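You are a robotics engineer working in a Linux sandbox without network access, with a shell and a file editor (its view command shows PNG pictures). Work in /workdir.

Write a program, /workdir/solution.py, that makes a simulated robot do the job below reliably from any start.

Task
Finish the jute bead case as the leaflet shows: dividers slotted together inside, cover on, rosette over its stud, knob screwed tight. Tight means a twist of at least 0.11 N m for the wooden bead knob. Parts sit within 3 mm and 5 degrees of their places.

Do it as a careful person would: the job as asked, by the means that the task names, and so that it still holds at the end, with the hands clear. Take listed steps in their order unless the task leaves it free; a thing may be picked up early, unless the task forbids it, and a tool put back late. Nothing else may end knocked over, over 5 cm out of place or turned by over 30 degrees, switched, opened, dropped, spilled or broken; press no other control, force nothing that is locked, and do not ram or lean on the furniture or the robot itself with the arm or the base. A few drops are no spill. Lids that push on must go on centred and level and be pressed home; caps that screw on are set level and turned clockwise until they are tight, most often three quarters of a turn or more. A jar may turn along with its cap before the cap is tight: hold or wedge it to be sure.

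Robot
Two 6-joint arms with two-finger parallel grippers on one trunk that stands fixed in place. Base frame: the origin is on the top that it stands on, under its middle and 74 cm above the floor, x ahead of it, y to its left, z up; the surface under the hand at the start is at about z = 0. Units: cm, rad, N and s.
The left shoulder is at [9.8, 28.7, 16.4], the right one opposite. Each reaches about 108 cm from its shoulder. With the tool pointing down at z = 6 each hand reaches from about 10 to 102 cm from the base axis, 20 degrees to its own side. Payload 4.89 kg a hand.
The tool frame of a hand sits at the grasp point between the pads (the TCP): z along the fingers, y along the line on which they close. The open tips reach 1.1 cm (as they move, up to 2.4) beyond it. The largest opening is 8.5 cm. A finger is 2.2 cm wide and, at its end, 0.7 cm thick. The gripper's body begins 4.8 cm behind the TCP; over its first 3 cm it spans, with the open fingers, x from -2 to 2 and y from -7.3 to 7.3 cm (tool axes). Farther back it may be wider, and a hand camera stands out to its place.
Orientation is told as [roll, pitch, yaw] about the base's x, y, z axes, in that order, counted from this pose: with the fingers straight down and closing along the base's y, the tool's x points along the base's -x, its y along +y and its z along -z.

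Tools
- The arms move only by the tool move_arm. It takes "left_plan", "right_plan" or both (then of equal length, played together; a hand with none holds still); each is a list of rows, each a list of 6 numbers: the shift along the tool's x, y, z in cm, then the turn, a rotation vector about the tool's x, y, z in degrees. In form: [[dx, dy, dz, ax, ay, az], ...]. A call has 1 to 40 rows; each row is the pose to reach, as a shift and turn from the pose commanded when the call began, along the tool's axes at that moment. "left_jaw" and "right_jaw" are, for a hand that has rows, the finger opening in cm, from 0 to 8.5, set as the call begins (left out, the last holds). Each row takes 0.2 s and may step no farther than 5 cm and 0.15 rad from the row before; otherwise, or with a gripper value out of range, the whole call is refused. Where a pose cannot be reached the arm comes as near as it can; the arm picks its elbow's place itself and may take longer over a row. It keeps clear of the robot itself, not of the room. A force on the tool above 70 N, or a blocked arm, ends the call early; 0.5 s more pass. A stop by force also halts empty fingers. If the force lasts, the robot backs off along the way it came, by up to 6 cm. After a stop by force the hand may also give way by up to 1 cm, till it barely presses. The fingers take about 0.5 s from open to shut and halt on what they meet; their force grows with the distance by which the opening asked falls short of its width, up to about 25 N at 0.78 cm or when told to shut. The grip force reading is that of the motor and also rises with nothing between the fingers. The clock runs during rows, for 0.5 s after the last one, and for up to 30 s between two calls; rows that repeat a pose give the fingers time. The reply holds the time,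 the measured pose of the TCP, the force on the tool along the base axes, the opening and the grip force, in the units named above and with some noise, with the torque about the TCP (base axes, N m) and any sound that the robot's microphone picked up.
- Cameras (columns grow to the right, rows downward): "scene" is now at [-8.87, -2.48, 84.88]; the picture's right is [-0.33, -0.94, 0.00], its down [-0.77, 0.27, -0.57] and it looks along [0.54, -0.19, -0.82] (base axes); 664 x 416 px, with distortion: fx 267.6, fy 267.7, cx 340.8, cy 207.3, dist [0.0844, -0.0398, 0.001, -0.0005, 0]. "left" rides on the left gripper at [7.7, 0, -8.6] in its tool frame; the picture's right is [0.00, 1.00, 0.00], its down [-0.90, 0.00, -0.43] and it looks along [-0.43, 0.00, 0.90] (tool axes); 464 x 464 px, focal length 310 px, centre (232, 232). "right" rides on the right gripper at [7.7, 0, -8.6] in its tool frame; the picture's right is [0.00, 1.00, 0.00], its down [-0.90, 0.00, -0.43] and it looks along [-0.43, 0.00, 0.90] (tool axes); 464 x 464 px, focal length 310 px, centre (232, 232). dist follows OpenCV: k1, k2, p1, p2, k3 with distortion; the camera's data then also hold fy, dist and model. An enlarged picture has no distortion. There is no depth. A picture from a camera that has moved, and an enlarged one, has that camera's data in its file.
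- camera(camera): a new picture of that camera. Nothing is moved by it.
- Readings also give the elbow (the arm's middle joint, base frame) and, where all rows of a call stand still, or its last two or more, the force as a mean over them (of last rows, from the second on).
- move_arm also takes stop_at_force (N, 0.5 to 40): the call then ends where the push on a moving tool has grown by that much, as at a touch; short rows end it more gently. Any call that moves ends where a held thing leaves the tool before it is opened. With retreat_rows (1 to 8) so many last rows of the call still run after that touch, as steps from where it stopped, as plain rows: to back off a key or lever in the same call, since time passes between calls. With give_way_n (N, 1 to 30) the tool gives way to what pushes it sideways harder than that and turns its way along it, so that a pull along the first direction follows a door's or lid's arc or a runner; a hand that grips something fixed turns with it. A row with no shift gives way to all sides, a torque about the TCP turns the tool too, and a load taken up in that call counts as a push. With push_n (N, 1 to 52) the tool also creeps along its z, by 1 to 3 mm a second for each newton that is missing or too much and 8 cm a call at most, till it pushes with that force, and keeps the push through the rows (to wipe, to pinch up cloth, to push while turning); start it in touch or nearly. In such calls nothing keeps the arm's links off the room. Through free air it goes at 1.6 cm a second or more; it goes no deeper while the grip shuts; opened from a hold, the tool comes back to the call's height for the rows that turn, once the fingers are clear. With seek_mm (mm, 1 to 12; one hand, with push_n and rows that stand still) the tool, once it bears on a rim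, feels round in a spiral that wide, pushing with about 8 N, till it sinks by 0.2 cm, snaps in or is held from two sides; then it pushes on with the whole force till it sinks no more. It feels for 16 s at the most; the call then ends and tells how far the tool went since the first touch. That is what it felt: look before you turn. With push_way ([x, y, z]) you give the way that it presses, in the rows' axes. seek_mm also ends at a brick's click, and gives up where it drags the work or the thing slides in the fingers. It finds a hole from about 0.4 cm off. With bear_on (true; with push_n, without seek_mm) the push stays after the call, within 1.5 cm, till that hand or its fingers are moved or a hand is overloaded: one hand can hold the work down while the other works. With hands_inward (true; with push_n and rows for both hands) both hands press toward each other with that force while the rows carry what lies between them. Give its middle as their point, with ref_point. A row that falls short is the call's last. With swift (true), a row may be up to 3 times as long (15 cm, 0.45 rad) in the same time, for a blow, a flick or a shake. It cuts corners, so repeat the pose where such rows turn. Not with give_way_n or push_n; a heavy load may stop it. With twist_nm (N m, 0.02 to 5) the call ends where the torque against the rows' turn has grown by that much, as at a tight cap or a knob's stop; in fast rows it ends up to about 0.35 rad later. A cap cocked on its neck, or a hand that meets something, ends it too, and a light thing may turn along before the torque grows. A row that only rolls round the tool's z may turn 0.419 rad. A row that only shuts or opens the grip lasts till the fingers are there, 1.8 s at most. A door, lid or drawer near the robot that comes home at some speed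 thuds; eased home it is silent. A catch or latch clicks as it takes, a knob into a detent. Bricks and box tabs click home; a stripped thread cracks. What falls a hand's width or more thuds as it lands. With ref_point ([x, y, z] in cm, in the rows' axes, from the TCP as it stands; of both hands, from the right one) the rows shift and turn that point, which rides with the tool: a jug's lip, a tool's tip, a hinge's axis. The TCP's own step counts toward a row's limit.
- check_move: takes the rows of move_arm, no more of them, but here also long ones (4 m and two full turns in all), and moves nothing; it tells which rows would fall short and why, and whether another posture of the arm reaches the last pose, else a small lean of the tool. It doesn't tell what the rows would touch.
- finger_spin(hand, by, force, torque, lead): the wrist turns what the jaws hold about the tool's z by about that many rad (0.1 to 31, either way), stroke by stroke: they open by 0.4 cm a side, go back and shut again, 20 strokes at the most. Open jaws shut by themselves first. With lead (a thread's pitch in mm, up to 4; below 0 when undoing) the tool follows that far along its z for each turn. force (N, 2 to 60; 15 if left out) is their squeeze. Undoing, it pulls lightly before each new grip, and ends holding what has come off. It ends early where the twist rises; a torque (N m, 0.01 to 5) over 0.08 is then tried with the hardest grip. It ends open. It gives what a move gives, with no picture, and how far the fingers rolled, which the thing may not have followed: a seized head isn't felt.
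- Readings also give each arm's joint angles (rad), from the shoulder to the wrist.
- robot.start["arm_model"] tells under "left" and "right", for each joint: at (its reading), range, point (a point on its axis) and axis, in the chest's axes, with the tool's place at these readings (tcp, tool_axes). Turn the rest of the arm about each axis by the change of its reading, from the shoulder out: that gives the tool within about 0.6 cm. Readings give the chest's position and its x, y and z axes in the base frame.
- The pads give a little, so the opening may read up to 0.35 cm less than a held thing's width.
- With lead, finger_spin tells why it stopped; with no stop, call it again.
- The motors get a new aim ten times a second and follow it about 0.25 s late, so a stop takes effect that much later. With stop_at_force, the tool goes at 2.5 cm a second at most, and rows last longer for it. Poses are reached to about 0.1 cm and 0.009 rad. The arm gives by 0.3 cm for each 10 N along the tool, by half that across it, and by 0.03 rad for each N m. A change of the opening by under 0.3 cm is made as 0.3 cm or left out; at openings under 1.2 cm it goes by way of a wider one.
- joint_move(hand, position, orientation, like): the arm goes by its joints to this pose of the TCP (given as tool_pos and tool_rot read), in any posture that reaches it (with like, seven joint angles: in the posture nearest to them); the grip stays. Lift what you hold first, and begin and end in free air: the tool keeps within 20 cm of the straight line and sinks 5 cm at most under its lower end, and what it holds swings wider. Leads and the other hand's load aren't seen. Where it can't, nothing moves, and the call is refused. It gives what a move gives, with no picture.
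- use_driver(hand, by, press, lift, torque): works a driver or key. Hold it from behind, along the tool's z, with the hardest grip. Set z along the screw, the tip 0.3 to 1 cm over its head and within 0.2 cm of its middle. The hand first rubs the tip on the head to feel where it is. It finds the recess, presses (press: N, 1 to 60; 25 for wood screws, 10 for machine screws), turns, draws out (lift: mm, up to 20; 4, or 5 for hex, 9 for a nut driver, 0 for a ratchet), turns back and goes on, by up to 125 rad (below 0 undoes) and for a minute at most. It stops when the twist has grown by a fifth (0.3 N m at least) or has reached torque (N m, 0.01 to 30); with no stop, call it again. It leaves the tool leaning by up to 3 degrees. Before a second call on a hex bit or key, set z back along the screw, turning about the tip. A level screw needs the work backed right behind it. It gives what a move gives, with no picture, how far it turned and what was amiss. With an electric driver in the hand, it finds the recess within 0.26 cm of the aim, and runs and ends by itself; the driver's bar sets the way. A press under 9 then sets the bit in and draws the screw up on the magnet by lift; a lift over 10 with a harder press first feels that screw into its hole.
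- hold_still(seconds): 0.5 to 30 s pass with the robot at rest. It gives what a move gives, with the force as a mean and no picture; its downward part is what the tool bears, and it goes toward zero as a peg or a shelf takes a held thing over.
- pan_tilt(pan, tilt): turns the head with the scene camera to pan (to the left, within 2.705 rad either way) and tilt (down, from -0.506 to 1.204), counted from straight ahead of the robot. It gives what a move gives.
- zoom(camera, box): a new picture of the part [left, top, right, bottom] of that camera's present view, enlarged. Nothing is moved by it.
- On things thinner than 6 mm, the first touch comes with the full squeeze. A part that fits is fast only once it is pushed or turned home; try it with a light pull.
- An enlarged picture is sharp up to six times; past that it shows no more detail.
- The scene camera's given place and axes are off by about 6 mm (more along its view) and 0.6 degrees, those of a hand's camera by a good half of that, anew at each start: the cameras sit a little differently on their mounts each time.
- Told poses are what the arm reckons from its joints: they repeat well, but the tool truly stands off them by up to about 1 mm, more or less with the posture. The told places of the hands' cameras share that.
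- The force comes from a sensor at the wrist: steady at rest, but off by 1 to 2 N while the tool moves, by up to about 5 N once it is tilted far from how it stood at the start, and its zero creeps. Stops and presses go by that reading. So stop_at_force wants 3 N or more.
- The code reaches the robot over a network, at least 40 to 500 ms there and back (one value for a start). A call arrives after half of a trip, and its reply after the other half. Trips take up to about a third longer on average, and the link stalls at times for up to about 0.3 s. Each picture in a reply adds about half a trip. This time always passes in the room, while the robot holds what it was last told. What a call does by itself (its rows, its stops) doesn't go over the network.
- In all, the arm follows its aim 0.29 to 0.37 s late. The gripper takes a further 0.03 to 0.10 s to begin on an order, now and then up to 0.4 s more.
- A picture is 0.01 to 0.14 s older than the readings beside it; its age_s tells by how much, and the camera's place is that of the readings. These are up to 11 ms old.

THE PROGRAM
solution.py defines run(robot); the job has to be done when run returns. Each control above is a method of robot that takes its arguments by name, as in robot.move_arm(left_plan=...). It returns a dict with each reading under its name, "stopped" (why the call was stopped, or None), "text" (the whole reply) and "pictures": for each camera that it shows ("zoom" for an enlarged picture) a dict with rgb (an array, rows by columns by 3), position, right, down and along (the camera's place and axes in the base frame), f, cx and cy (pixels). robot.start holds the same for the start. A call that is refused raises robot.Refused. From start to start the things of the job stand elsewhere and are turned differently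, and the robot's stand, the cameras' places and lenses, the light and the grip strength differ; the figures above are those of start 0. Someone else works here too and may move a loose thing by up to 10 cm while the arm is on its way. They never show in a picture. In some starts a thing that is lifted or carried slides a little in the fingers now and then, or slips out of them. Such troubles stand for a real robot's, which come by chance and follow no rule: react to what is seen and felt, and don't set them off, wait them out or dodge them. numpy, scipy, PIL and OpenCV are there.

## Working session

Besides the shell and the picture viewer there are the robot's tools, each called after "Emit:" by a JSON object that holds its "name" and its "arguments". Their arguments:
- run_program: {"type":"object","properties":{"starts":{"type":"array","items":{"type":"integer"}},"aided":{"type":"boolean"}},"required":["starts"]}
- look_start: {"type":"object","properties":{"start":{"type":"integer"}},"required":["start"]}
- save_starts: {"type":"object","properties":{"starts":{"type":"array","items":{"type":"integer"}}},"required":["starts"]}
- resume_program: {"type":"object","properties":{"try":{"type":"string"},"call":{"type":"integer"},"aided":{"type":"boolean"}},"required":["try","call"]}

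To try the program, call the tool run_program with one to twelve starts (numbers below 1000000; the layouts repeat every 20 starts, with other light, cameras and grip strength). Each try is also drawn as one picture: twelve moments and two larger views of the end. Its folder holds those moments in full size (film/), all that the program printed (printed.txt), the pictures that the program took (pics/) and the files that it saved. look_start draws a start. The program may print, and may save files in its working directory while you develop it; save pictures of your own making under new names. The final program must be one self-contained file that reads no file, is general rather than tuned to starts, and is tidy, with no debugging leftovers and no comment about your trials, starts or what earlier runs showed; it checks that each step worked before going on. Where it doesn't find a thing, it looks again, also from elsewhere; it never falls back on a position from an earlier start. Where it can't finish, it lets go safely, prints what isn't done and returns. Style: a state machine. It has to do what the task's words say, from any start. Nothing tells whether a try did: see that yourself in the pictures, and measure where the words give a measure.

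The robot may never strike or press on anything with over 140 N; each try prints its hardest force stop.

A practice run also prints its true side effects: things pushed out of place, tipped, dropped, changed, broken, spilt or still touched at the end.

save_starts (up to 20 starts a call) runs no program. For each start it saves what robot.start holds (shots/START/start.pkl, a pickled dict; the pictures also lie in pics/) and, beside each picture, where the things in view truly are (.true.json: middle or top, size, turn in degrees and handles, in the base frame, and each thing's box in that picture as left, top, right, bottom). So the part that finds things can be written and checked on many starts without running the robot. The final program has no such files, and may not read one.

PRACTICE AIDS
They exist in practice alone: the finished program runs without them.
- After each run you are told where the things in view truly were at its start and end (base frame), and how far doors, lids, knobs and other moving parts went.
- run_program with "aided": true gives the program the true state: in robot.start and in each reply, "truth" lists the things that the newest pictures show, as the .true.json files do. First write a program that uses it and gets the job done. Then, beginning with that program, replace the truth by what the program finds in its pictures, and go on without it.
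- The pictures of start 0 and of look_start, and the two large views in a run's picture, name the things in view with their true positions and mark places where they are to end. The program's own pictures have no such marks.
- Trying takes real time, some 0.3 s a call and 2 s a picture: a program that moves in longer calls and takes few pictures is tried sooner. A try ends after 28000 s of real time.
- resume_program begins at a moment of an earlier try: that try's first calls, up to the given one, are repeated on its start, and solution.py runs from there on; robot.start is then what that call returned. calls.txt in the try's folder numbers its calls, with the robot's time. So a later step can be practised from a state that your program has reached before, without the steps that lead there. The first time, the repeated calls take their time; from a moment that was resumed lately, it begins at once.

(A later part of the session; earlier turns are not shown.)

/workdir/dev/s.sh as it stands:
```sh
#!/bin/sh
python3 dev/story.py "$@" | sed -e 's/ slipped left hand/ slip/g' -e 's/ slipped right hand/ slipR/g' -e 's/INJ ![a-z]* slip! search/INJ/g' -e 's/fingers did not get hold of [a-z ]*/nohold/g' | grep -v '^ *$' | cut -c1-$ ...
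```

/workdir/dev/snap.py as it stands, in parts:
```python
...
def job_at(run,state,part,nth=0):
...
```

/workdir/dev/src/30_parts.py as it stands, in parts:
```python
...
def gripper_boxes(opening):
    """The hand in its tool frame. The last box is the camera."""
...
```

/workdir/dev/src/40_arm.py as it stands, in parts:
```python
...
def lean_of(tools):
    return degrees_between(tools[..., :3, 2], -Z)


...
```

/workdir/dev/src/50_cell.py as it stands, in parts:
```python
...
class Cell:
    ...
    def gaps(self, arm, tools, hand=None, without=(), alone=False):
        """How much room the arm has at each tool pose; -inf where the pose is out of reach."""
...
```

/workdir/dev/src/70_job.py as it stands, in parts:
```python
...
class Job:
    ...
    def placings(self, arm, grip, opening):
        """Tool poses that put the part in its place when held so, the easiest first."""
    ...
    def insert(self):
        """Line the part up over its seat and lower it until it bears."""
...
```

```bash
cd /workdir && cat dev/src/50*
```

```text
# --------------------------------------------------------- both arms among the known things

BOARD = board_boxes()
TABLE = box((-20, 70), (-85, 85), (-6, 0))
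BACKGROUND = box((34, 90), (-100, 100), (-6, 100))  # behind the case: wall, sills and shelves
MAST = box((-12, 7), (-7, 7), (0, 100))
UNSEEN_BOARD = box((10, 70), (-85, 85), (0, 8))
UNSEEN_LEAFLET = np.array([box((42, 70), (-45, 45), (0, 14)), box((48, 70), (-45, 45), (0, 27))])
LOW_THINGS = 6.8  # nothing on the board is higher, until the cover is on
MARGIN = 0.5


def lowest(boxes):
    return (boxes[..., 2, 3] - np.abs(boxes[..., 2, :3]).sum(-1)).min(-1)


class Cell:
    def __init__(self, robot):
        self.arms = [Arm(robot, "left"), Arm(robot, "right")]
        self.stands = np.array([shift(*arm.base[:2]) @ box((-7, 7), (-7, 7), (0, 23))
                                for arm in self.arms])
        self.board = self.leaflet = None
        self.parts = kit()
        self.cover = next(part for part in self.parts if part.kind is LID)

    def other(self, arm):
        return self.arms[arm is self.arms[0]]

    @property
    def fixtures(self):
        return np.array([shift(27 if self.board is None else self.board[0, 3]) @ BACKGROUND, MAST])

    def nearest_first(self, point):
        return sorted(self.arms, key=lambda arm: norm(arm.base[:2] - point[:2]))

    def place_of(self, part):
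        return (part.on.pose if part.on else self.board) @ part.place

    def twins(self, part):
        """The other parts of the same kind that are not in their places."""
        return [twin for twin in self.parts
                if twin.kind is part.kind and twin is not part and not twin.done]

    def things(self, without=(), leaflet=True):
        """The boxes of all that is known to lie or stand on the table."""
        boxes = [TABLE[None]]
        if self.board is not None:
            boxes.append(self.board @ BOARD)
        if leaflet and self.leaflet is not None:
            boxes.append(self.leaflet @ LEAFLET.boxes)
        return np.concatenate(boxes + [part.pose @ part.kind.shape.boxes for part in self.parts
                                       if part.pose is not None and part not in without])

    def slide_board(self, motion):
        """Note that the board has moved, and all that lies on it."""
        for part in self.parts:
            if part.pose is not None and (np.abs(inv(BOARD[0]) @ inv(self.board) @ part.pose)[:2, 3] < 1).all():
                part.pose = motion @ part.pose
        self.board = motion @ self.board

    def may_rest(self, part, poses, slack):
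        """At which poses the part lies on something, in nothing, and not where another one is."""
        boxes = part.kind.shape.boxes
        others = [other for other in self.parts if other is not part and other.pose is not None]
        solid = self.things([each for each in self.parts if each.kind is not LID or each is part])
        solid = solid[norm(solid[:, :3, :3], axis=1)[:, :2].max(1) > 0.31]  # but for stud and peg
        cores = poses[:, None] @ boxes @ np.diag([0.7, 0.7, 0.7, 1])
        good = clearance(cores, solid, 0) > -slack
        lowered = (shift(z=-0.3 - slack) @ poses[good])[:, None] @ boxes
        good[good] = clearance(lowered, self.things([part], leaflet=False), 0.1) < 0
        for other in others:
            if other.kind in DIVIDERS:
                local = inv(other.pose) @ poses
                within = np.abs(local[:, :3, 3]) < np.diag(other.kind.shape.boxes[0])[:3] + 0.5
                good &= ~(within.all(1) & (np.abs(local[:, 1, 1]) > 0.9))
        return good

    def open_spots(self, near):
        """Places on the table or the board to put a part; the most open and nearest come first."""
        x, y = combos(range(16, 48, 4), range(-40, 41, 4))
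        on_board = carry(inv(self.board), np.stack([x, y, 0 * x], 1))
        off_edge = (np.abs(on_board) - np.diag(BOARD[0])[:3])[:, :2].max(1)
        spots = shift(x, y, BOARD_TOP * (off_edge < 0))
        around = np.concatenate([self.things()[2:], self.stands, self.fixtures])
        room = clearance(spots[:, None] @ box((-1, 1), (-1, 1), (0, 2)), around, 9)
        merit = np.minimum(room, np.abs(off_edge) + 3) - norm(spots[:, :3, 3] - near, axis=1) / 15
        return spots[np.argsort(-merit)]

    def ways_out(self, part):
        """Level directions in which the part can slide to open ground; the best come first."""
        boxes = shift(z=0.3) @ part.pose @ part.kind.shape.boxes @ np.diag([1, 1, 0.85, 1])
        around = np.concatenate([self.things([part]), self.stands, self.fixtures])
        around = around[around[:, 2, 3] + np.abs(around[:, 2, :3]).sum(1) > lowest(boxes)]
        ways = turn(Z, np.arange(0, 360, 5))[:, :3, :3] @ unit(part.pose[:3, 0] * (1, 1, 0) + 1e-6 * X)
        lengths = np.arange(1, 16)[:, None]
        shifts = frame(lengths[..., None] * ways).reshape(-1, 1, 4, 4)
        room = clearance(shifts @ boxes, around, 1.5).reshape(len(lengths), -1)
        free = np.cumprod(room > min(clearance(boxes[None], around)[0], 0) - 0.05, 0)
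        merit = (free * (room + 3 - lengths / 30)).max(0)
        return ways[np.argsort(-merit)[:free[1].sum()]][:24:2]

    def gaps(self, arm, tools, hand=None, without=(), alone=False):
        """How much room the arm has at each tool pose; -inf where the pose is out of reach."""
        links, _, able = arm.posture(tools)
        gaps = np.full(len(tools), -np.inf)
        if not able.any():
            return gaps
        links, hand = links[able], tools[able, None] @ (arm.hand_boxes() if hand is None else hand)
        room = [self.things(without), self.fixtures]
        room += [[UNSEEN_BOARD]] if self.board is None else []
        room += [UNSEEN_LEAFLET] if self.leaflet is None else []
        found = [clearance(hand, np.concatenate(room + [self.stands])),
                 clearance(links[:, 1:], np.concatenate(room)), clearance(hand, links[:, :1]) + 0.5]
        if not alone:
            both = np.concatenate([links, hand], 1)
            found.append(clearance(both, self.other(arm).body(), 4) - 1)
        gaps[able] = np.min(found, 0)
        return gaps

    def route(self, arm, start, goal, hand):
        """A clear way to the goal: up as far as needed, across and down. None if there is none.

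        Near its ends the way may be as tight as they are, except against the other arm.
        """
        ends = np.array([start, goal])
        near = norm(goal[:2, 3] - start[:2, 3]) < 4
        leaving = min(self.gaps(arm, ends[:1], hand)[0] - 0.1, MARGIN)
        arriving = min(self.gaps(arm, ends[1:], hand, alone=True)[0] - 0.1, MARGIN)
        bottoms = lowest(ends[:, None] @ hand)
        heights = np.maximum(bottoms.min(), [0] * int(near) + [LOW_THINGS, 11.5, 17, 24, 31])
        for height, long_way in itertools.product(np.unique(heights), (False, True)):
            up, over = shift(z=np.maximum(height - bottoms, 0)) @ ends
            rise, across, fall = straight(start, up), arm.arc(up, over, long_way), straight(over, goal)
            if np.abs(np.diff(arm.posture(np.concatenate([rise, across, fall]))[1])).max() > 1:
                continue
            legs = ((fall, arriving), (rise, leaving),
                    (across, min(leaving, arriving) if near else MARGIN))
            if all(self.gaps(arm, poses, hand).min() > least for poses, least in legs):
                return np.concatenate([rise, rise[-1:], across[2::3], [over], fall])
        return None

    def travel(self, arm, goals, opening=None, onward=None):
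        """Go to the first of the goals to which there is a way, and tell which one that was.

        onward holds, for each goal, a pose that the arm has to be able to reach from there.
        """
        hand, other = arm.bulk(opening), self.other(arm)
        for first_park in (None, arm) if other.part else (None, other, arm):
            if first_park and not self.park(first_park):
                continue
            for index, (goal, end) in enumerate(zip(goals, goals if onward is None else onward)):
                poses = self.route(arm, arm.aim, goal, hand)
                if poses is not None and arm.reaches(poses, end):
                    if not arm.follow(poses, opening):
                        raise Setback(f"the {arm.side} arm was stopped on its way")
                    return index
        return None

    def park(self, arm):
        """Draw the arm back to its own side, if need be sideways first; tell if it has moved."""
        home, hand = tool_pose((36, 0.85 * arm.base[1], 33)), arm.bulk()
        if norm(difference(arm.tool, home)) < 1:
            return False
        tight = min(self.gaps(arm, arm.aim[None])[0] - 0.1, MARGIN)
        ways = [0 * Y, np.sign(arm.base[1]) * Y, -arm.aim[:3, 2], -X, X]
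        for distance, way in itertools.product((8, 16), ways):
            escape = straight(arm.aim, frame(distance * way) @ arm.aim, 2)
            if self.gaps(arm, escape).min() > tight:
                onward = self.route(arm, escape[-1], home, hand)
                if onward is not None and arm.reaches(np.concatenate([escape, onward])):
                    return arm.follow(np.concatenate([escape, onward]))
        return False

    def shoot(self, arm, point=None, radius=0.0, without=()):
        screens = np.concatenate([arm.body(False)[:-1], self.other(arm).body(False)])
        shot = Shot(arm.picture(point, radius), arm.mount, arm.cast, screens)
        return shot.expect(self.things(without))

    def viewpoints(self, arm, point, distance):
        """Tool poses that have the point in view; the present one is the first if it does."""
        yaw, pitch, u, v = combos(range(-165, 181, 15), range(-45, 46, 15), (-0.3, 0, 0.3),
                                  (-0.35, -0.1))
        tools = tool_pose((0, 0, 0), yaw, pitch)
        cameras = tools @ arm.lens
        rays = unit(np.einsum("nij,nj->ni", cameras[:, :3, :3], np.stack([u, v, u * 0 + 1], 1)))
        tools[:, :3, 3] = point - distance * rays - cameras[:, :3, 3]
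        x, y, z = carry(inv(arm.aim @ arm.lens), np.array([point]))[0]
        if 0.8 < z / distance < 1.2 and abs(x) < 0.4 * z and -0.45 * z < y < 0.03 * z:
            tools = np.concatenate([[arm.aim], tools])
        return tools

    def look(self, arm, points, radius, distance, unlike=(), apart=30, without=(), face=None):
        """Take a picture of the points along a clear line of sight that differs from those of
        the other eyes. None if the arm finds no such place."""
        middle = np.mean(points, 0)
        tools = self.viewpoints(arm, middle, distance)
        eyes = (tools @ arm.lens)[:, :3, 3]
        rays = unit(middle - eyes)
        step = difference(arm.aim, tools)
        costs = norm(step[:, :3], axis=1) / 12 + norm(step[:, 3:], axis=1) + lean_of(tools) / 50
        costs += np.maximum(degrees_between(rays, -Z) - 55, 0) / 2
        if face is not None:
            costs += 20 * np.maximum(0.5 - np.abs(rays @ face), 0)
        for eye in unlike:
            costs += np.maximum(apart - degrees_between(rays, middle - eye), 0) / 2
        hidden = np.zeros((len(eyes), len(points)), bool)
        for solid in np.concatenate([self.things(without), self.other(arm).body(False)]):
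            hidden |= ray_depth(eyes[:, None], points - eyes[:, None], solid) < 0.97
        order = np.argsort(costs + 12 * hidden.mean(1))
        other = self.other(arm)
        leeway_of_other = np.concatenate(shift(z=[-6, 3] if other.part else [0])[:, None] @ other.body())
        for batch in np.array_split(order, 8):
            goals = tools[batch[self.gaps(arm, tools[batch]) > 1.5]]
            goals = goals[clearance(goals[:, None] @ arm.hand_boxes(), leeway_of_other, 4) > 3]
            if not len(goals):
                continue
            if np.allclose(goals[0], arm.aim) or self.travel(arm, goals[:24:4]) is not None:
                return self.shoot(arm, middle, radius, without)
        return None


    def views(self, points, radius, distance, count, without=(), face=None, unlike=()):
        """Pictures of the points from different sides, by the nearer hand if it can."""
        shots = []
        for arm in self.nearest_first(np.mean(points, 0)):
            while len(shots) < count and not arm.part:
                eyes = [*unlike, *(shot.eye for shot in shots)]
                shot = self.look(arm, points, radius, distance, eyes, 45, without, face)
                if not shot:
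                    break
                shots.append(shot)
        return shots
```

```bash
cd /workdir && cat dev/src/40*; cat dev/snap.py; cat dev/wrap.py | head -120
```

```text
# ------------------------------------------------------------------------------- one arm

class Setback(Exception):
    """A step has not worked."""


class Dropped(Setback):
    """The hand no longer holds its part."""


TOOL_DOWN = np.diag([-1.0, 1.0, -1.0, 1.0])
SAG = 1.3  # how far a part may slide down in the fingers unnoticed


def tool_pose(position, yaw=0.0, pitch=0.0):
    """With a positive pitch the fingers lean toward the hand's camera."""
    return frame(position) @ turn(Z, yaw) @ turn(Y, pitch) @ TOOL_DOWN


def lean_of(tools):
    return degrees_between(tools[..., :3, 2], -Z)


def straight(start, goal, stride=4.0):
    """Poses along the straight line, in steps that the arm accepts."""
    step = difference(start, goal)
    count = int(max(norm(step[:3]) / stride, norm(step[3:]) / 0.13)) + 1
    return nudged(start, np.outer(np.arange(1, count + 1) / count, step))


class Arm:
    def __init__(self, robot, side):
        self.robot, self.side, start = robot, side, robot.start
        self.read(start)
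        self.aim, self.jaw = self.tool, self.width
        self.part = self.grip = None  # what it holds, and that part's pose in the tool frame
        self.grasp, self.least_width = None, 0.0
        picture = Shot(start["pictures"][side])
        self.lens = inv(self.tool) @ picture.told
        self.mount, self.cast = np.eye(4), 0.0  # how the camera's place and colours are off
        self.f, self.centre, self.size = picture.f, picture.centre + 0.5, picture.size

        model = start["arm_model"][side]
        chest = frame(start["chest position"], np.transpose(start["chest axes"]))
        self.base, shoulder, _, elbow, bend, swivel, flange, tcp = carry(
            chest, np.array(model["point"] + [model["tcp"]]))
        axes = np.array(model["axis"]) @ chest[:3, :3].T
        wrist = swivel + axes[5] * ((flange - swivel) @ axes[5])
        self.offsets = (np.array([shoulder, elbow, wrist]) - self.base) @ axes[1]
        self.upper, self.fore = (norm(np.cross(v, axes[1])) for v in (elbow - shoulder, bend - elbow))
        self.neck, self.hand = norm(wrist - swivel), norm(tcp - wrist)
        self.roll_limit = model["range"][6][1] - 0.12

    def read(self, reply):
        side = self.side
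        axes = Rotation.from_euler("xyz", reply[side + "_tool_rot"]).as_matrix()
        self.tool = frame(reply[side + "_tool_pos"], axes) @ TOOL_DOWN
        self.width = float(np.clip(reply[side + "_gripper_width"], 0, 8.5))
        self.torque = np.array(reply[side + "_torque"])

    def posture(self, tools):
        """For each tool pose: the links' boxes, the last joint's angle, and if it is in reach."""
        forward = tools[:, :3, 2]
        wrist = tools[:, :3, 3] - self.hand * forward
        x, y, _ = (wrist - self.base).T
        radius = np.hypot(x, y)
        heading = np.arctan2(y, x) - np.arcsin(np.clip(self.offsets[2] / radius, -1, 1))
        ahead, aside, _ = rotation(np.outer(heading, Z)).transpose(2, 0, 1)
        neck = np.cross(forward, aside)
        swivel = wrist - self.neck * unit(neck)
        out, up = np.sum((swivel - self.base) * ahead, 1), swivel[:, 2] - self.base[2]
        span = np.hypot(out, up)
        rise = np.arctan2(up, out) + np.arccos(np.clip(
            (span ** 2 + self.upper ** 2 - self.fore ** 2) / (2 * span * self.upper), -1, 1))
        elbow = self.base + self.upper * (ahead * np.cos(rise)[:, None] + np.outer(np.sin(rise), Z))
        upper, fore = self.offsets[0] * aside, self.offsets[1] * aside
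        bend = swivel - self.offsets[2] * aside + fore
        links = np.stack([beam(self.base + upper, elbow + upper, 6), beam(elbow + fore, bend, 4.6),
                          beam(bend, swivel, 4), beam(swivel, wrist, 4)], 1)
        roll = np.arctan2(np.sum(tools[:, :3, 1] * neck, 1), -np.sum(tools[:, :3, 0] * neck, 1))
        able = ((radius > abs(self.offsets[2]) + 3) & (norm(neck, axis=1) > 0.3) & (span > 14)
                & (span < self.upper + self.fore - 2) & (np.abs(roll) < self.roll_limit))
        return links, roll, able

    def strain(self, tools):
        """A cost for poses that turn the wrist far, or the camera away from the robot."""
        return np.abs(self.posture(tools)[1]) + degrees_between(tools[:, :3, 0], -X) / 200

    def crossing(self, tools):
        """How far the hand leans over to the other arm's side, from -1 to 1."""
        return tools[:, 1, 2] * np.sign(self.base[1])

    def hand_boxes(self, opening=None, loaded=True):
        boxes = gripper_boxes(self.width if opening is None else opening)
        if loaded and self.part:
            return np.concatenate([self.grip @ self.part.kind.shape.boxes, boxes])
        return boxes

    def bulk(self, opening=None):
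        """What has to stay clear on a way: also a new opening, and a part that slides down."""
        boxes = [self.hand_boxes()] + ([] if opening is None else [gripper_boxes(opening)])
        if self.part:
            boxes.append(inv(self.tool) @ shift(z=-SAG) @ self.load @ self.part.kind.shape.boxes)
        return np.concatenate(boxes)

    def body(self, loaded=True):
        """The boxes of the arm as it stands; the camera comes last."""
        return np.concatenate([self.posture(self.tool[None])[0][0],
                               self.tool @ self.hand_boxes(loaded=loaded)])

    def arc(self, start, goal, long_way=False):
        """Poses that swing round the arm's base, three to each step that the arm accepts."""
        ends = np.array([start, goal])
        leans = swing(-Z, ends[:, :3, 2])
        level = rotation(-leans) @ ends[:, :3, :3]
        yaws = np.unwrap(np.arctan2(-level[:, 1, 0], -level[:, 0, 0]))
        if long_way:
            yaws[1] -= np.copysign(2 * np.pi, yaws[1] - yaws[0])
        x, y, _ = (ends[:, :3, 3] - self.base).T
        values = np.column_stack([np.hypot(x, y), np.unwrap(np.arctan2(y, x)), ends[:, 2, 3], yaws,
                                  leans])
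        change = values[1] - values[0]
        length = norm([change[0], change[1] * values[:, 0].max(), change[2]])
        count = 3 * (int(max(length / 4, (abs(change[3]) + norm(change[4:])) / 0.135)) + 1)
        values = values[0] + np.outer(np.arange(1, count + 1) / count, change)
        radius, heading, height, yaw = values[:, :4].T
        return (shift(self.base[0] + radius * np.cos(heading),
                      self.base[1] + radius * np.sin(heading), height)
                @ frame(axes=rotation(values[:, 4:])) @ turn(Z, np.degrees(yaw)) @ TOOL_DOWN)

    def plan(self, poses):
        """The rows for these poses; their rotation vectors keep growing past half a turn."""
        rows = to_step(inv(self.aim) @ poses)
        for before, vector in zip(rows[:, 3:], rows[1:, 3:]):
            if norm(vector - before) > np.pi:
                vector -= 2 * np.pi * unit(vector)
        return {self.side + "_plan": np.hstack([rows[:, :3], np.degrees(rows[:, 3:])]).tolist()}

    def reaches(self, poses, onward=None):
        """Ask the robot if it can follow these poses, and from there go straight onward."""
        picked = poses[::-1][::max(2, len(poses) // 30 + 1)][::-1]
        if onward is not None:
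            picked = np.concatenate([picked, straight(poses[-1], onward, 0.7)])
        try:
            return "every row is in reach" in self.robot.check_move(**self.plan(picked))["text"]
        except self.robot.Refused:
            return False

    def took(self, reply, goal=None):
        """Note a reply, and tell if the tool got to the goal.

        Rows count from the commanded pose, which is not told. It is the goal where the tool
        got there, and about the measured pose where it did not.
        """
        self.read(reply)
        miss = np.full(6, np.inf) if goal is None else difference(goal, self.tool)
        arrived = norm(miss[:3]) < 0.4 and norm(miss[3:]) < 0.04 and not reply["stopped"]
        on_course = arrived and "commanded pose" not in reply["text"]
        self.aim = nudged(goal, miss / 2) if on_course else self.tool
        if self.part and (self.width < self.least_width or "left the tool" in reply["text"]):
            raise Dropped(f"the {self.part.kind.name} slipped out of the {self.side} hand")
        return arrived

    def follow(self, poses, jaw=None, **options):
        """Go through the poses and come to rest; tell if the tool got to the last one."""
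        if jaw is not None:
            self.jaw = options[self.side + "_jaw"] = float(jaw)
        poses = np.concatenate([poses, poses[-1:]])
        turned = norm(difference(self.aim, poses)[:, 3:], axis=1).max()
        for part in np.array_split(poses, (len(poses) - 1) // (40 if turned < 2.8 else 21) + 1):
            reply = self.robot.move_arm(**self.plan(part), **options)
            if not self.took(reply, part[-1]) or "commanded pose" in reply["text"]:
                return norm(self.tool[:3, 3] - poses[-1, :3, 3]) < 0.4
        return True

    def slide(self, goal, stride=4.0, **options):
        return self.follow(straight(self.aim, goal, stride), **options)

    def set_jaw(self, opening):
        self.follow(np.array([self.aim] * 3), opening)

    @property
    def load(self):
        """The pose of the part in the hand."""
        return self.tool @ self.grip

    def squeeze(self):
        """How the fingers press the part narrower, where it is one that gives."""
        soft = self.part.kind in (LID, FLOWER)
        scale = np.diag([1, self.width / self.grasp.width if soft else 1, 1, 1])
        return self.tool @ scale @ inv(self.tool)

    def take_up(self, part, pose, grasp):
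        self.part, self.grip, self.grasp = part, inv(self.tool) @ pose, grasp
        self.least_width = (min(self.width, grasp.width) + grasp.closed) / 2 - 0.05
        part.pose, part.done = None, False

    def let_go(self):
        """Open the hand just enough, and tell where its part was."""
        pose, self.part = self.load, None
        self.set_jaw(self.grasp.opening)
        return pose

    def picture(self, point=None, radius=0.0):
        """The whole view, or an enlarged one of the sphere round the point."""
        if point is not None:
            local = carry(inv(self.tool @ self.lens @ self.mount), np.array([point]))[0]
            half = max(radius * self.f * norm(local) / max(local[2], 1) ** 2, self.size[0] / 11)
            if half < 0.45 * self.size[0]:
                middle = np.clip(self.centre + self.f * local[:2] / max(local[2], 1), half,
                                 self.size - half)
                corners = np.concatenate([middle - half, middle + half]).astype(int).tolist()
                return self.robot.zoom(camera=self.side, box=corners)["pictures"]["zoom"]
        return self.robot.camera(camera=self.side)["pictures"][self.side]

"""job_at(RUN,STATE,PART,nth): a Job restored from a snapshot, with a robot that always arrives"""
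import sys,pickle,numpy as np
sys.path.insert(0,'/workdir/dev')
import lib
class Stop(BaseException): pass
def job_at(run,state,part,nth=0):
    open('/tmp/sol_snap.py','w').write(lib.source()+open('/workdir/dev/wrap.py').read()); sys.path.insert(0,'/tmp'); sys.dont_write_bytecode=True
    import sol_snap as m
    st,calls=pickle.load(open(run+'/calls.pkl','rb'))
    for p in st['pictures'].values(): p['rgb']=np.zeros((464,464,3),np.uint8)
    class R:
        start=st
        class Refused(Exception): pass
        def check_move(s,**k): return dict(text='every row is in reach')
        def __getattr__(s,n): raise Stop(n)
    j=m.Job(R()); s=[x for x in map(pickle.loads,pickle.load(open(run+'/snap.pkl','rb'))) if x['state']==state and x['part']==part][nth]
    m._restore(j,s)
    def follow(a,poses,jaw=None,**o):
        a.tool=a.aim=poses[-1]
        if jaw is not None: a.width=a.jaw=jaw
        print('   move',a.side,len(poses),'->',a.tool[:3,3],'lean %.0f'%m.lean_of(a.tool)); return True
    m.Arm.follow=follow
    return m,j


# ===================== DEV WRAPPER =====================
import pickle as _pk, sys as _sys, time as _time, traceback as _tb, contextlib as _cl
np.set_printoptions(precision=2,suppress=True,linewidth=220)
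class _Rec:
    def __init__(s,robot): s._r=robot; s.start=robot.start; s.Refused=robot.Refused; s.calls=[]; s.last=robot.start; s.truth=robot.start.get('truth'); s.t=0
    def __getattr__(s,name):
        def call(**kw):
            hook=globals().get('_before')
            if hook: hook(s,name,kw)
            try: r=getattr(s._r,name)(**kw)
            except s.Refused as e:
                s.calls.append((name,kw,str(e))); print('   REFUSED',name,e); raise
            s.calls.append((name,kw,{k:({c:{a:b for a,b in p.items() if a!='rgb'} for c,p in v.items()} if k=='pictures' else v) for k,v in r.items()}))
            s.truth=r.get('truth',s.truth); s.t=r.get('t',s.t)
            if name not in('camera','zoom','check_move'):
                ex=[l for l in r['text'].split('\n') if not l.startswith(('t:','left_','right_','chest','head','left joints','right joints','stops so far'))]
                h=kw.get('hand') or ('left' if 'left_plan' in kw else 'right')
                if ex or r['stopped']: print(f'   #{len(s.calls)}',name,h,r[h+'_tool_pos'],'F',r[h+'_wrist_force'],'w',r[h+'_gripper_width'],r['stopped'] or '',' | '.join(ex)[:160].replace('the force on the tool changed by as much as was asked; commanded pose now lies on the row\'s line','touch'))
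            elif name=='check_move' and 'every row' not in r['text']: print(f'   #{len(s.calls)} check',r['text'][:110].replace('\n',' '))
            return r
        return call
_REC=None; _FITS=[]; _SNAP=[]
def _snap(j,nm):
    c=j.cell; ix=lambda p:None if p is None else c.parts.index(p); g=lambda x:x and dict(vars(x))
    return _pk.dumps(dict(n=len(_REC.calls),state=nm,board=c.board,leaflet=c.leaflet,parts=[(p.pose,p.near,p.done) for p in c.parts],part=ix(j.part),arm=j.arm and c.arms.index(j.arm),grasp=g(j.grasp),goal=j.goal,
      arms=[dict(mount=a.mount,cast=a.cast,aim=a.aim,jaw=a.jaw,tool=a.tool,width=a.width,part=ix(a.part),grip=a.grip,grasp=g(a.grasp),least_width=a.least_width) for a in c.arms]))
def _restore(j,s):
    c=j.cell; P=lambda i:None if i is None else c.parts[i]; G=lambda d:d and Grasp(**{k:d[k] if k in d else d["tool"][None] if k=="way" else inv(d["tool"]) for k in Grasp.__dataclass_fields__})
    c.board,c.leaflet=s['board'],s['leaflet']
    for p,v in zip(c.parts,s['parts']): p.pose,p.near,p.done=v
    for a,d in zip(c.arms,s['arms']): vars(a).update(d); a.part=P(d['part']); a.grasp=G(d['grasp'])
    j.part,j.arm,j.grasp,j.goal=P(s['part']),None if s['arm'] is None else c.arms[s['arm']],G(s['grasp']),s['goal']
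    return getattr(j,s['state'])
def _name(shape):
    for n,s in (('long',LONG.shape),('short',SHORT.shape),('cover',COVER),('rosette',ROSETTE),('knob',KNOB),('jute',CASE),('leaflet',LEAFLET),('stud',STUD)):
        if shape is s or (shape.boxes is s.boxes and len(s.boxes)): return n
    return '?'
def _err(n,pose):
    c=pose[:3,3]+pose[:3,2]*{'cover':1.6,'stud':1.6,'jute':3.5,'leaflet':13.3}.get(n,0)+pose[:3,0]*{'leaflet':9.5}.get(n,0)
    T=[t for t in (_REC.truth or []) if {'stud':'cover','jute':'jute bead case'}.get(n,n) in t['name']]
    s=f'{c} tilt {degrees_between(pose[:3,2],Z):.1f} yaw {np.degrees(np.arctan2(pose[1,0],pose[0,0])):.1f}'
    if T:
        t=min(T,key=lambda t:norm(c-t['centre'])); s+=f"  ERR {c-t['centre']} true tilt {t['tilt']} yaw {t['yaw']:.0f}"
    return s
def _note(tag,shape,shots,f):
    n=_name(shape)
    print(f'   #{len(_REC.calls)} f{len(_FITS)} {tag} {n} x{len(shots)}',f'sup {f.support:.2f} st {f.stained:.2f} {np.round(f.found).astype(int)}/{np.round(f.expected).astype(int)}{"" if f.seen else " UNSEEN"} sc {f.score:.0f} {_err(n,f.pose)}' if f else None)
    hook=globals().get('_onfit')
    if hook: hook(len(_FITS),tag,shape,shots,f)
    _FITS.append(None)
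def _patch():
    g=globals()
    fn=g['fit_near']
    def fit_near(shape,shots,*a,**k):
        f=fn(shape,shots,*a,**k); who=_sys._getframe(1).f_code.co_name
        if who=='<genexpr>': who=_sys._getframe(2).f_code.co_name
        if who not in('calibrate','<listcomp>','register'): _note(who,shape,shots,f)
        return f
    g['fit_near']=fit_near
    bl=g['best_level']
    def best_level(shape,shots,*a,**k):
        f=bl(shape,shots,*a,**k); _note('level',shape,shots,f[0]); return f
    g['best_level']=best_level
    cal=g['calibrate']
    def calibrate(shots,board):
        m,b=cal(shots,board); s=to_step(m); print('   mount',len(shots),s[:3],np.degrees(s[3:]),'board',_err('jute',b)); return m,b
    g['calibrate']=calibrate
    cc=g['colour_cast']
    def colour_cast(*a):
        c=cc(*a); print('   cast',c); return c
    g['colour_cast']=colour_cast
    sp=Job.spot
    def spot(self,part,shots,*a,**k):
        f=sp(self,part,shots,*a,**k); _note('spot '+str([int(g.score) for g in f]),part.kind.shape,shots,f[0] if f else None); return f
    Job.spot=spot
    for nm,f in list(vars(Job).items()):
        if callable(f) and nm in _STATES:
            def mk(f,nm):
                def w(self):
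                    print(f'[{nm}] {self.part.kind.name if self.part else ""} #{len(_REC.calls)} t={_REC.t} cpu={_time.process_time()-_T0:.0f}')
                    _SNAP.append(_snap(self,nm))
                    hook=globals().get('_onstate')
                    return (hook and hook(self,nm)) or f(self)
                return w
            setattr(Job,nm,mk(f,nm))
_STATES='survey calibrate take_stock find search reach close note_drop carry_over align insert release check screw finish give_up hand_over press shove review unscrew make_way set_down'.split()
_run=run
def run(robot):
    global _REC,_T0
    _T0=_time.process_time(); _REC=_Rec(robot); _patch()
    if '_RESUME' in globals():
        st,snap=_pk.loads(_RESUME)
        for p in st['pictures'].values(): p['rgb']=np.zeros((464,464,3),np.uint8)
        _REC.start=st; first=Job.survey
        def survey(self): Job.survey=first; return _restore(self,snap)
        Job.survey=survey
    with open('log.txt','w',buffering=1) as f, _cl.redirect_stdout(f):
        try: _run(_REC)
        except Exception: _tb.print_exc(file=f)
    st={k:({c:{a:b for a,b in p.items() if a!='rgb'} for c,p in v.items()} if k=='pictures' else v) for k,v in _REC.start.items()}
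    _pk.dump(_SNAP,open('snap.pkl','wb'))
    _pk.dump((st,_REC.calls),open('calls.pkl','wb'))
    L=open('log.txt').read().split('\n')
    print('setbacks',sum(l.startswith('Setback') for l in L),'|',[l for l in L if l][-1][:150])
```

```bash
cd /workdir && ls runs | tail -8; dev/s.sh runs/047_start79* runs/047_start80* 2>&1 | cut -c1-1500
```

```text
046_start76
046_start77
047_start72
047_start75
047_start77
047_start78
047_start79
047_start80
== 047_start79 INJ#57 (34.0 1.3 5.7 t20 y97) G1/3.1/0.3 long=0.4
 INJ#117 (32.7 14.6 2.2 t90 y162) G1/7.8/3.8 hand_over#139 !long has shifted in hand! !long has shifted in hand! !long has shifted in hand! set_down#180 search#202 (14.2 5.0 0.2 t90 y-120) G1/7.8/3.8 !nohold! (8.5 -1.4 0.1 t89 y-123) shove#245 !no hand can get at long divider!
== 047_start80 INJ#61 (35.3 1.6 4.0 t90 y93) G1/11.3/3.8 !long slip! search#95 (35.1 1.5 4.0 t89 y93) G1/11.3/3.8 hand_over#128 !long is no longer where it was seen! hand_over#136 !long is no longer where it was seen! hand_over#144 !long is no longer where it was seen! set_down#152 search#170 (35.0 1.4 4.0 t89 y-87) G1/12.8/3.8 hand_over#192 long=0.5
 G1/1.9/0.3 INJ#241 (34.2 10.9 4.8 t109 y132) G1/5.9/3.8 hand_over#263 long=1.1
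 INJ#309 (35.1 11.6 2.2 t90 y0) G1/10.8/3.8 !short slip! search#333 (35.1 11.4 1.7 t108 y-180) G4/7.1/0.3 hand_over#358 set_down#358 search#376 (17.1 21.9 0.6 t92 y-32) G1/7.8/3.8 #397 move_arm left [20.44, 19.67, 3.14] F [0.2, -0.4, 0.3] w 3.81 stopped in row 4 (left hand): the  hand_over#398 !short is not seen in its place! short=0.5
 INJ#451 (35.8 14.5 2.1 t89 y-0) G1/5.9/3.8 hand_over#473 short=0.9
 INJ#519 (36.0 16.6 1.5 t75 y-180) G4/6.8/0.3 hand_over#544 set_down#544 (15.8 20.0 1.9 t0 y150) G1/1.5/0.3 short=0.7
```

```bash
cd /workdir && cat > /tmp/a.py <<'E'
import sys; sys.path.insert(0,'dev')
import snap,numpy as np
for run,part in (('runs/047_start79',1),):
  for nth in range(3):
    m,j=snap.job_at(run,'carry_over',part,nth)
    arm=j.holder; p=j.part
    pl=j.placings(arm,arm.grip,arm.grasp.opening)
    print(len(pl),arm.width,arm.grasp.opening,arm.grip[:3,3])
    for op in (arm.grasp.opening,arm.width,0.3):
        print(op,j.cell.gaps(arm,pl,m.gripper_boxes(op),[p],True),j.cell.gaps(arm,pl,m.gripper_boxes(op),(),True), m.lean_of(pl))
E
python3 /tmp/a.py; grep -n "def gripper_boxes" -A28 dev/src/*.py | cut -d- -f3- | head -60; sed -n '/hand_over\] long divider #139/,/set_down/p' runs/047_start79/log.txt | cut -c1-220
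```

```text
2 0.28 1.8 [ 0.02 -0.    2.71]
1.8 [0.95 0.95] [0.95 0.95] [0.09 0.11]
0.28 [1.54 1.26] [1.54 1.26] [0.09 0.11]
0.3 [1.53 1.25] [1.53 1.25] [0.09 0.11]
0 3.8 4.8 [ 2.   -0.    1.67]
4.8 [] [] []
3.8 [] [] []
0.3 [] [] []
2 0.32 1.8 [ 5.97 -0.04  2.79]
1.8 [0.29 0.29] [0.29 0.29] [0.12 0.13]
0.32 [-0.08 -0.08] [-0.08 -0.08] [0.12 0.13]
0.3 [-0.08 -0.08] [-0.08 -0.08] [0.12 0.13]
dev/src/30_parts.py:16:def gripper_boxes(opening):
    """The hand in its tool frame. The last box is the camera."""
    half, tip = opening / 2, fingertip(opening)
    finger = [box((-1.1, 1.1), (half, half + 0.75), (tip - 3.8, tip)),
              box((-0.8, 0.8), (half + 0.75, half + 1.4), (tip - 3.8, tip - 0.6)),
              box((-1.5, 1.5), (half, half + 1.9), (tip - 4.4, tip - 3.7)),
              box((-1.9, 1.9), (half, half + 3.2), (tip - 6.0, tip - 4.3))]
    upper, lower = min(half + 4.4, 7.4), 6.2 + 0.28 * half
    return np.concatenate([finger, turn(Z, 180) @ finger, [
        box((-2, 2), (-upper, upper), (tip - 7.5, tip - 6.0)),
        box((-2, 2), (-lower, lower), (-10.6, tip - 7.5)),
        box((-4, 4), (-4, 4), (-29, -10.6)),
        box((-5.4, -2), (-2, 2), (-12.5, -8.8)),
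        box((4, 9.5), (-1.6, 1.6), (-12.5, -8.1))]])


def board_boxes():
    """The board with its racks, peg and jig, and the case with its guides."""
    blocks = [((-39, 39), (-11, 11), BOARD_TOP), ((-34.8, -34.2), (3.7, 4.3), 2.7),
              ((-8.2, 8.2), (-5.7, 5.7), FLOOR)]
    for s in (1, -1):
        blocks += [((7.5 * s, 8.2 * s), (-5.7, 5.7), RIM), ((-8.2, 8.2), (5 * s, 5.7 * s), RIM)]
        blocks += [((7 * s, 7.5 * s), (y - 0.2, y + 0.2), 5) for y in (-2.1, -1.3, 1.3, 2.1)]
        blocks += [((8.3 * s, 9.3 * s), y, 2.1) for y in ((-6.8, -3.5), (-0.6, 0.6), (3.5, 6.8))]
        blocks += [(x, (5.8 * s, 6.8 * s), 2.1) for x in ((-9.3, -6), (-0.6, 0.6), (6, 9.3))]
        blocks += [((x + 0.18 * s, x + 0.88 * s), (-half, half), 2.0)
                   for x, half in zip(RACKS, (5, 5, 3.5, 3.5, 3.5))]
    return np.array([box(x, y, (-2, top)) for x, y, top in blocks])

[hand_over] long divider #139 t=304.6 cpu=55
[close] long divider #146 t=325.1 cpu=56
   #148 f27 close long x2 sup 0.94 st 0.00 [21 49]/[44 64] sc 49 [28.    0.05 14.  ] tilt 44.6 yaw 165.4  ERR [-0.    0.15 -0.  ] true tilt 46 yaw -15
[carry_over] long divider #155 t=340.9 cpu=57
[align] long divider #157 t=346.6 cpu=57
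   #162 f28 measure jute x1 sup 1.08 st 0.00 [65]/[86] sc 49 [32.5   0.51  3.52] tilt 0.0 yaw 90.1  ERR [0.   0.01 0.02] true tilt 0 yaw -90
   #162 f29 measure long x2 sup 0.80 st 0.00 [21 26]/[44 40] sc 30 [30.86  0.53 10.21] tilt 0.8 yaw 90.1  ERR [0.06 0.03 0.01] true tilt 1 yaw -90
   #162 f30 measure long x2 sup 0.81 st 0.00 [22 25]/[44 39] sc 30 [30.86  0.52 10.21] tilt 0.8 yaw 90.1  ERR [0.06 0.02 0.01] true tilt 1 yaw -90
Setback: the long divider has shifted in the hand
[carry_over] long divider #162 t=353.3 cpu=59
[align] long divider #164 t=358.1 cpu=59
   #171 f31 measure jute x1 sup 1.09 st 0.00 [66]/[87] sc 51 [32.47  0.53  3.52] tilt 0.0 yaw 90.1  ERR [-0.03  0.03  0.02] true tilt 0 yaw -90
   #171 f32 measure long x2 sup 0.84 st 0.00 [14 55]/[44 73] sc 45 [30.81  0.65 10.18] tilt 0.3 yaw 89.9  ERR [0.01 0.05 0.08] true tilt 1 yaw -90
   #171 f33 measure long x2 sup 0.91 st 0.00 [20 55]/[44 74] sc 51 [30.76  0.65 10.09] tilt 0.8 yaw 89.8  ERR [-0.04  0.05 -0.01] true tilt 1 yaw -90
Setback: the long divider has shifted in the hand
[carry_over] long divider #171 t=370.2 cpu=62
[align] long divider #173 t=375.9 cpu=63
   #180 f34 measure jute x1 sup 1.04 st 0.00 [62]/[86] sc 47 [32.47  0.52  3.53] tilt 0.0 yaw 90.1  ERR [-0.03  0.02  0.03] true tilt 0 yaw -90
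   #180 f35 measure long x2 sup 0.75 st 0.00 [21  8]/[44 10] sc 18 [30.74  0.56 10.17] tilt 0.5 yaw 89.7  ERR [-0.06  0.06  0.07] true tilt 1 yaw -90
   #180 f36 measure long x2 sup 0.77 st 0.00 [21  8]/[44 11] sc 19 [30.74  0.57 10.23] tilt 0.3 yaw 89.7  ERR [-0.06  0.07  0.13] true tilt 1 yaw -90
Setback: the long divider has shifted in the hand
[set_down] long divider #180 t=388.1 cpu=66
```

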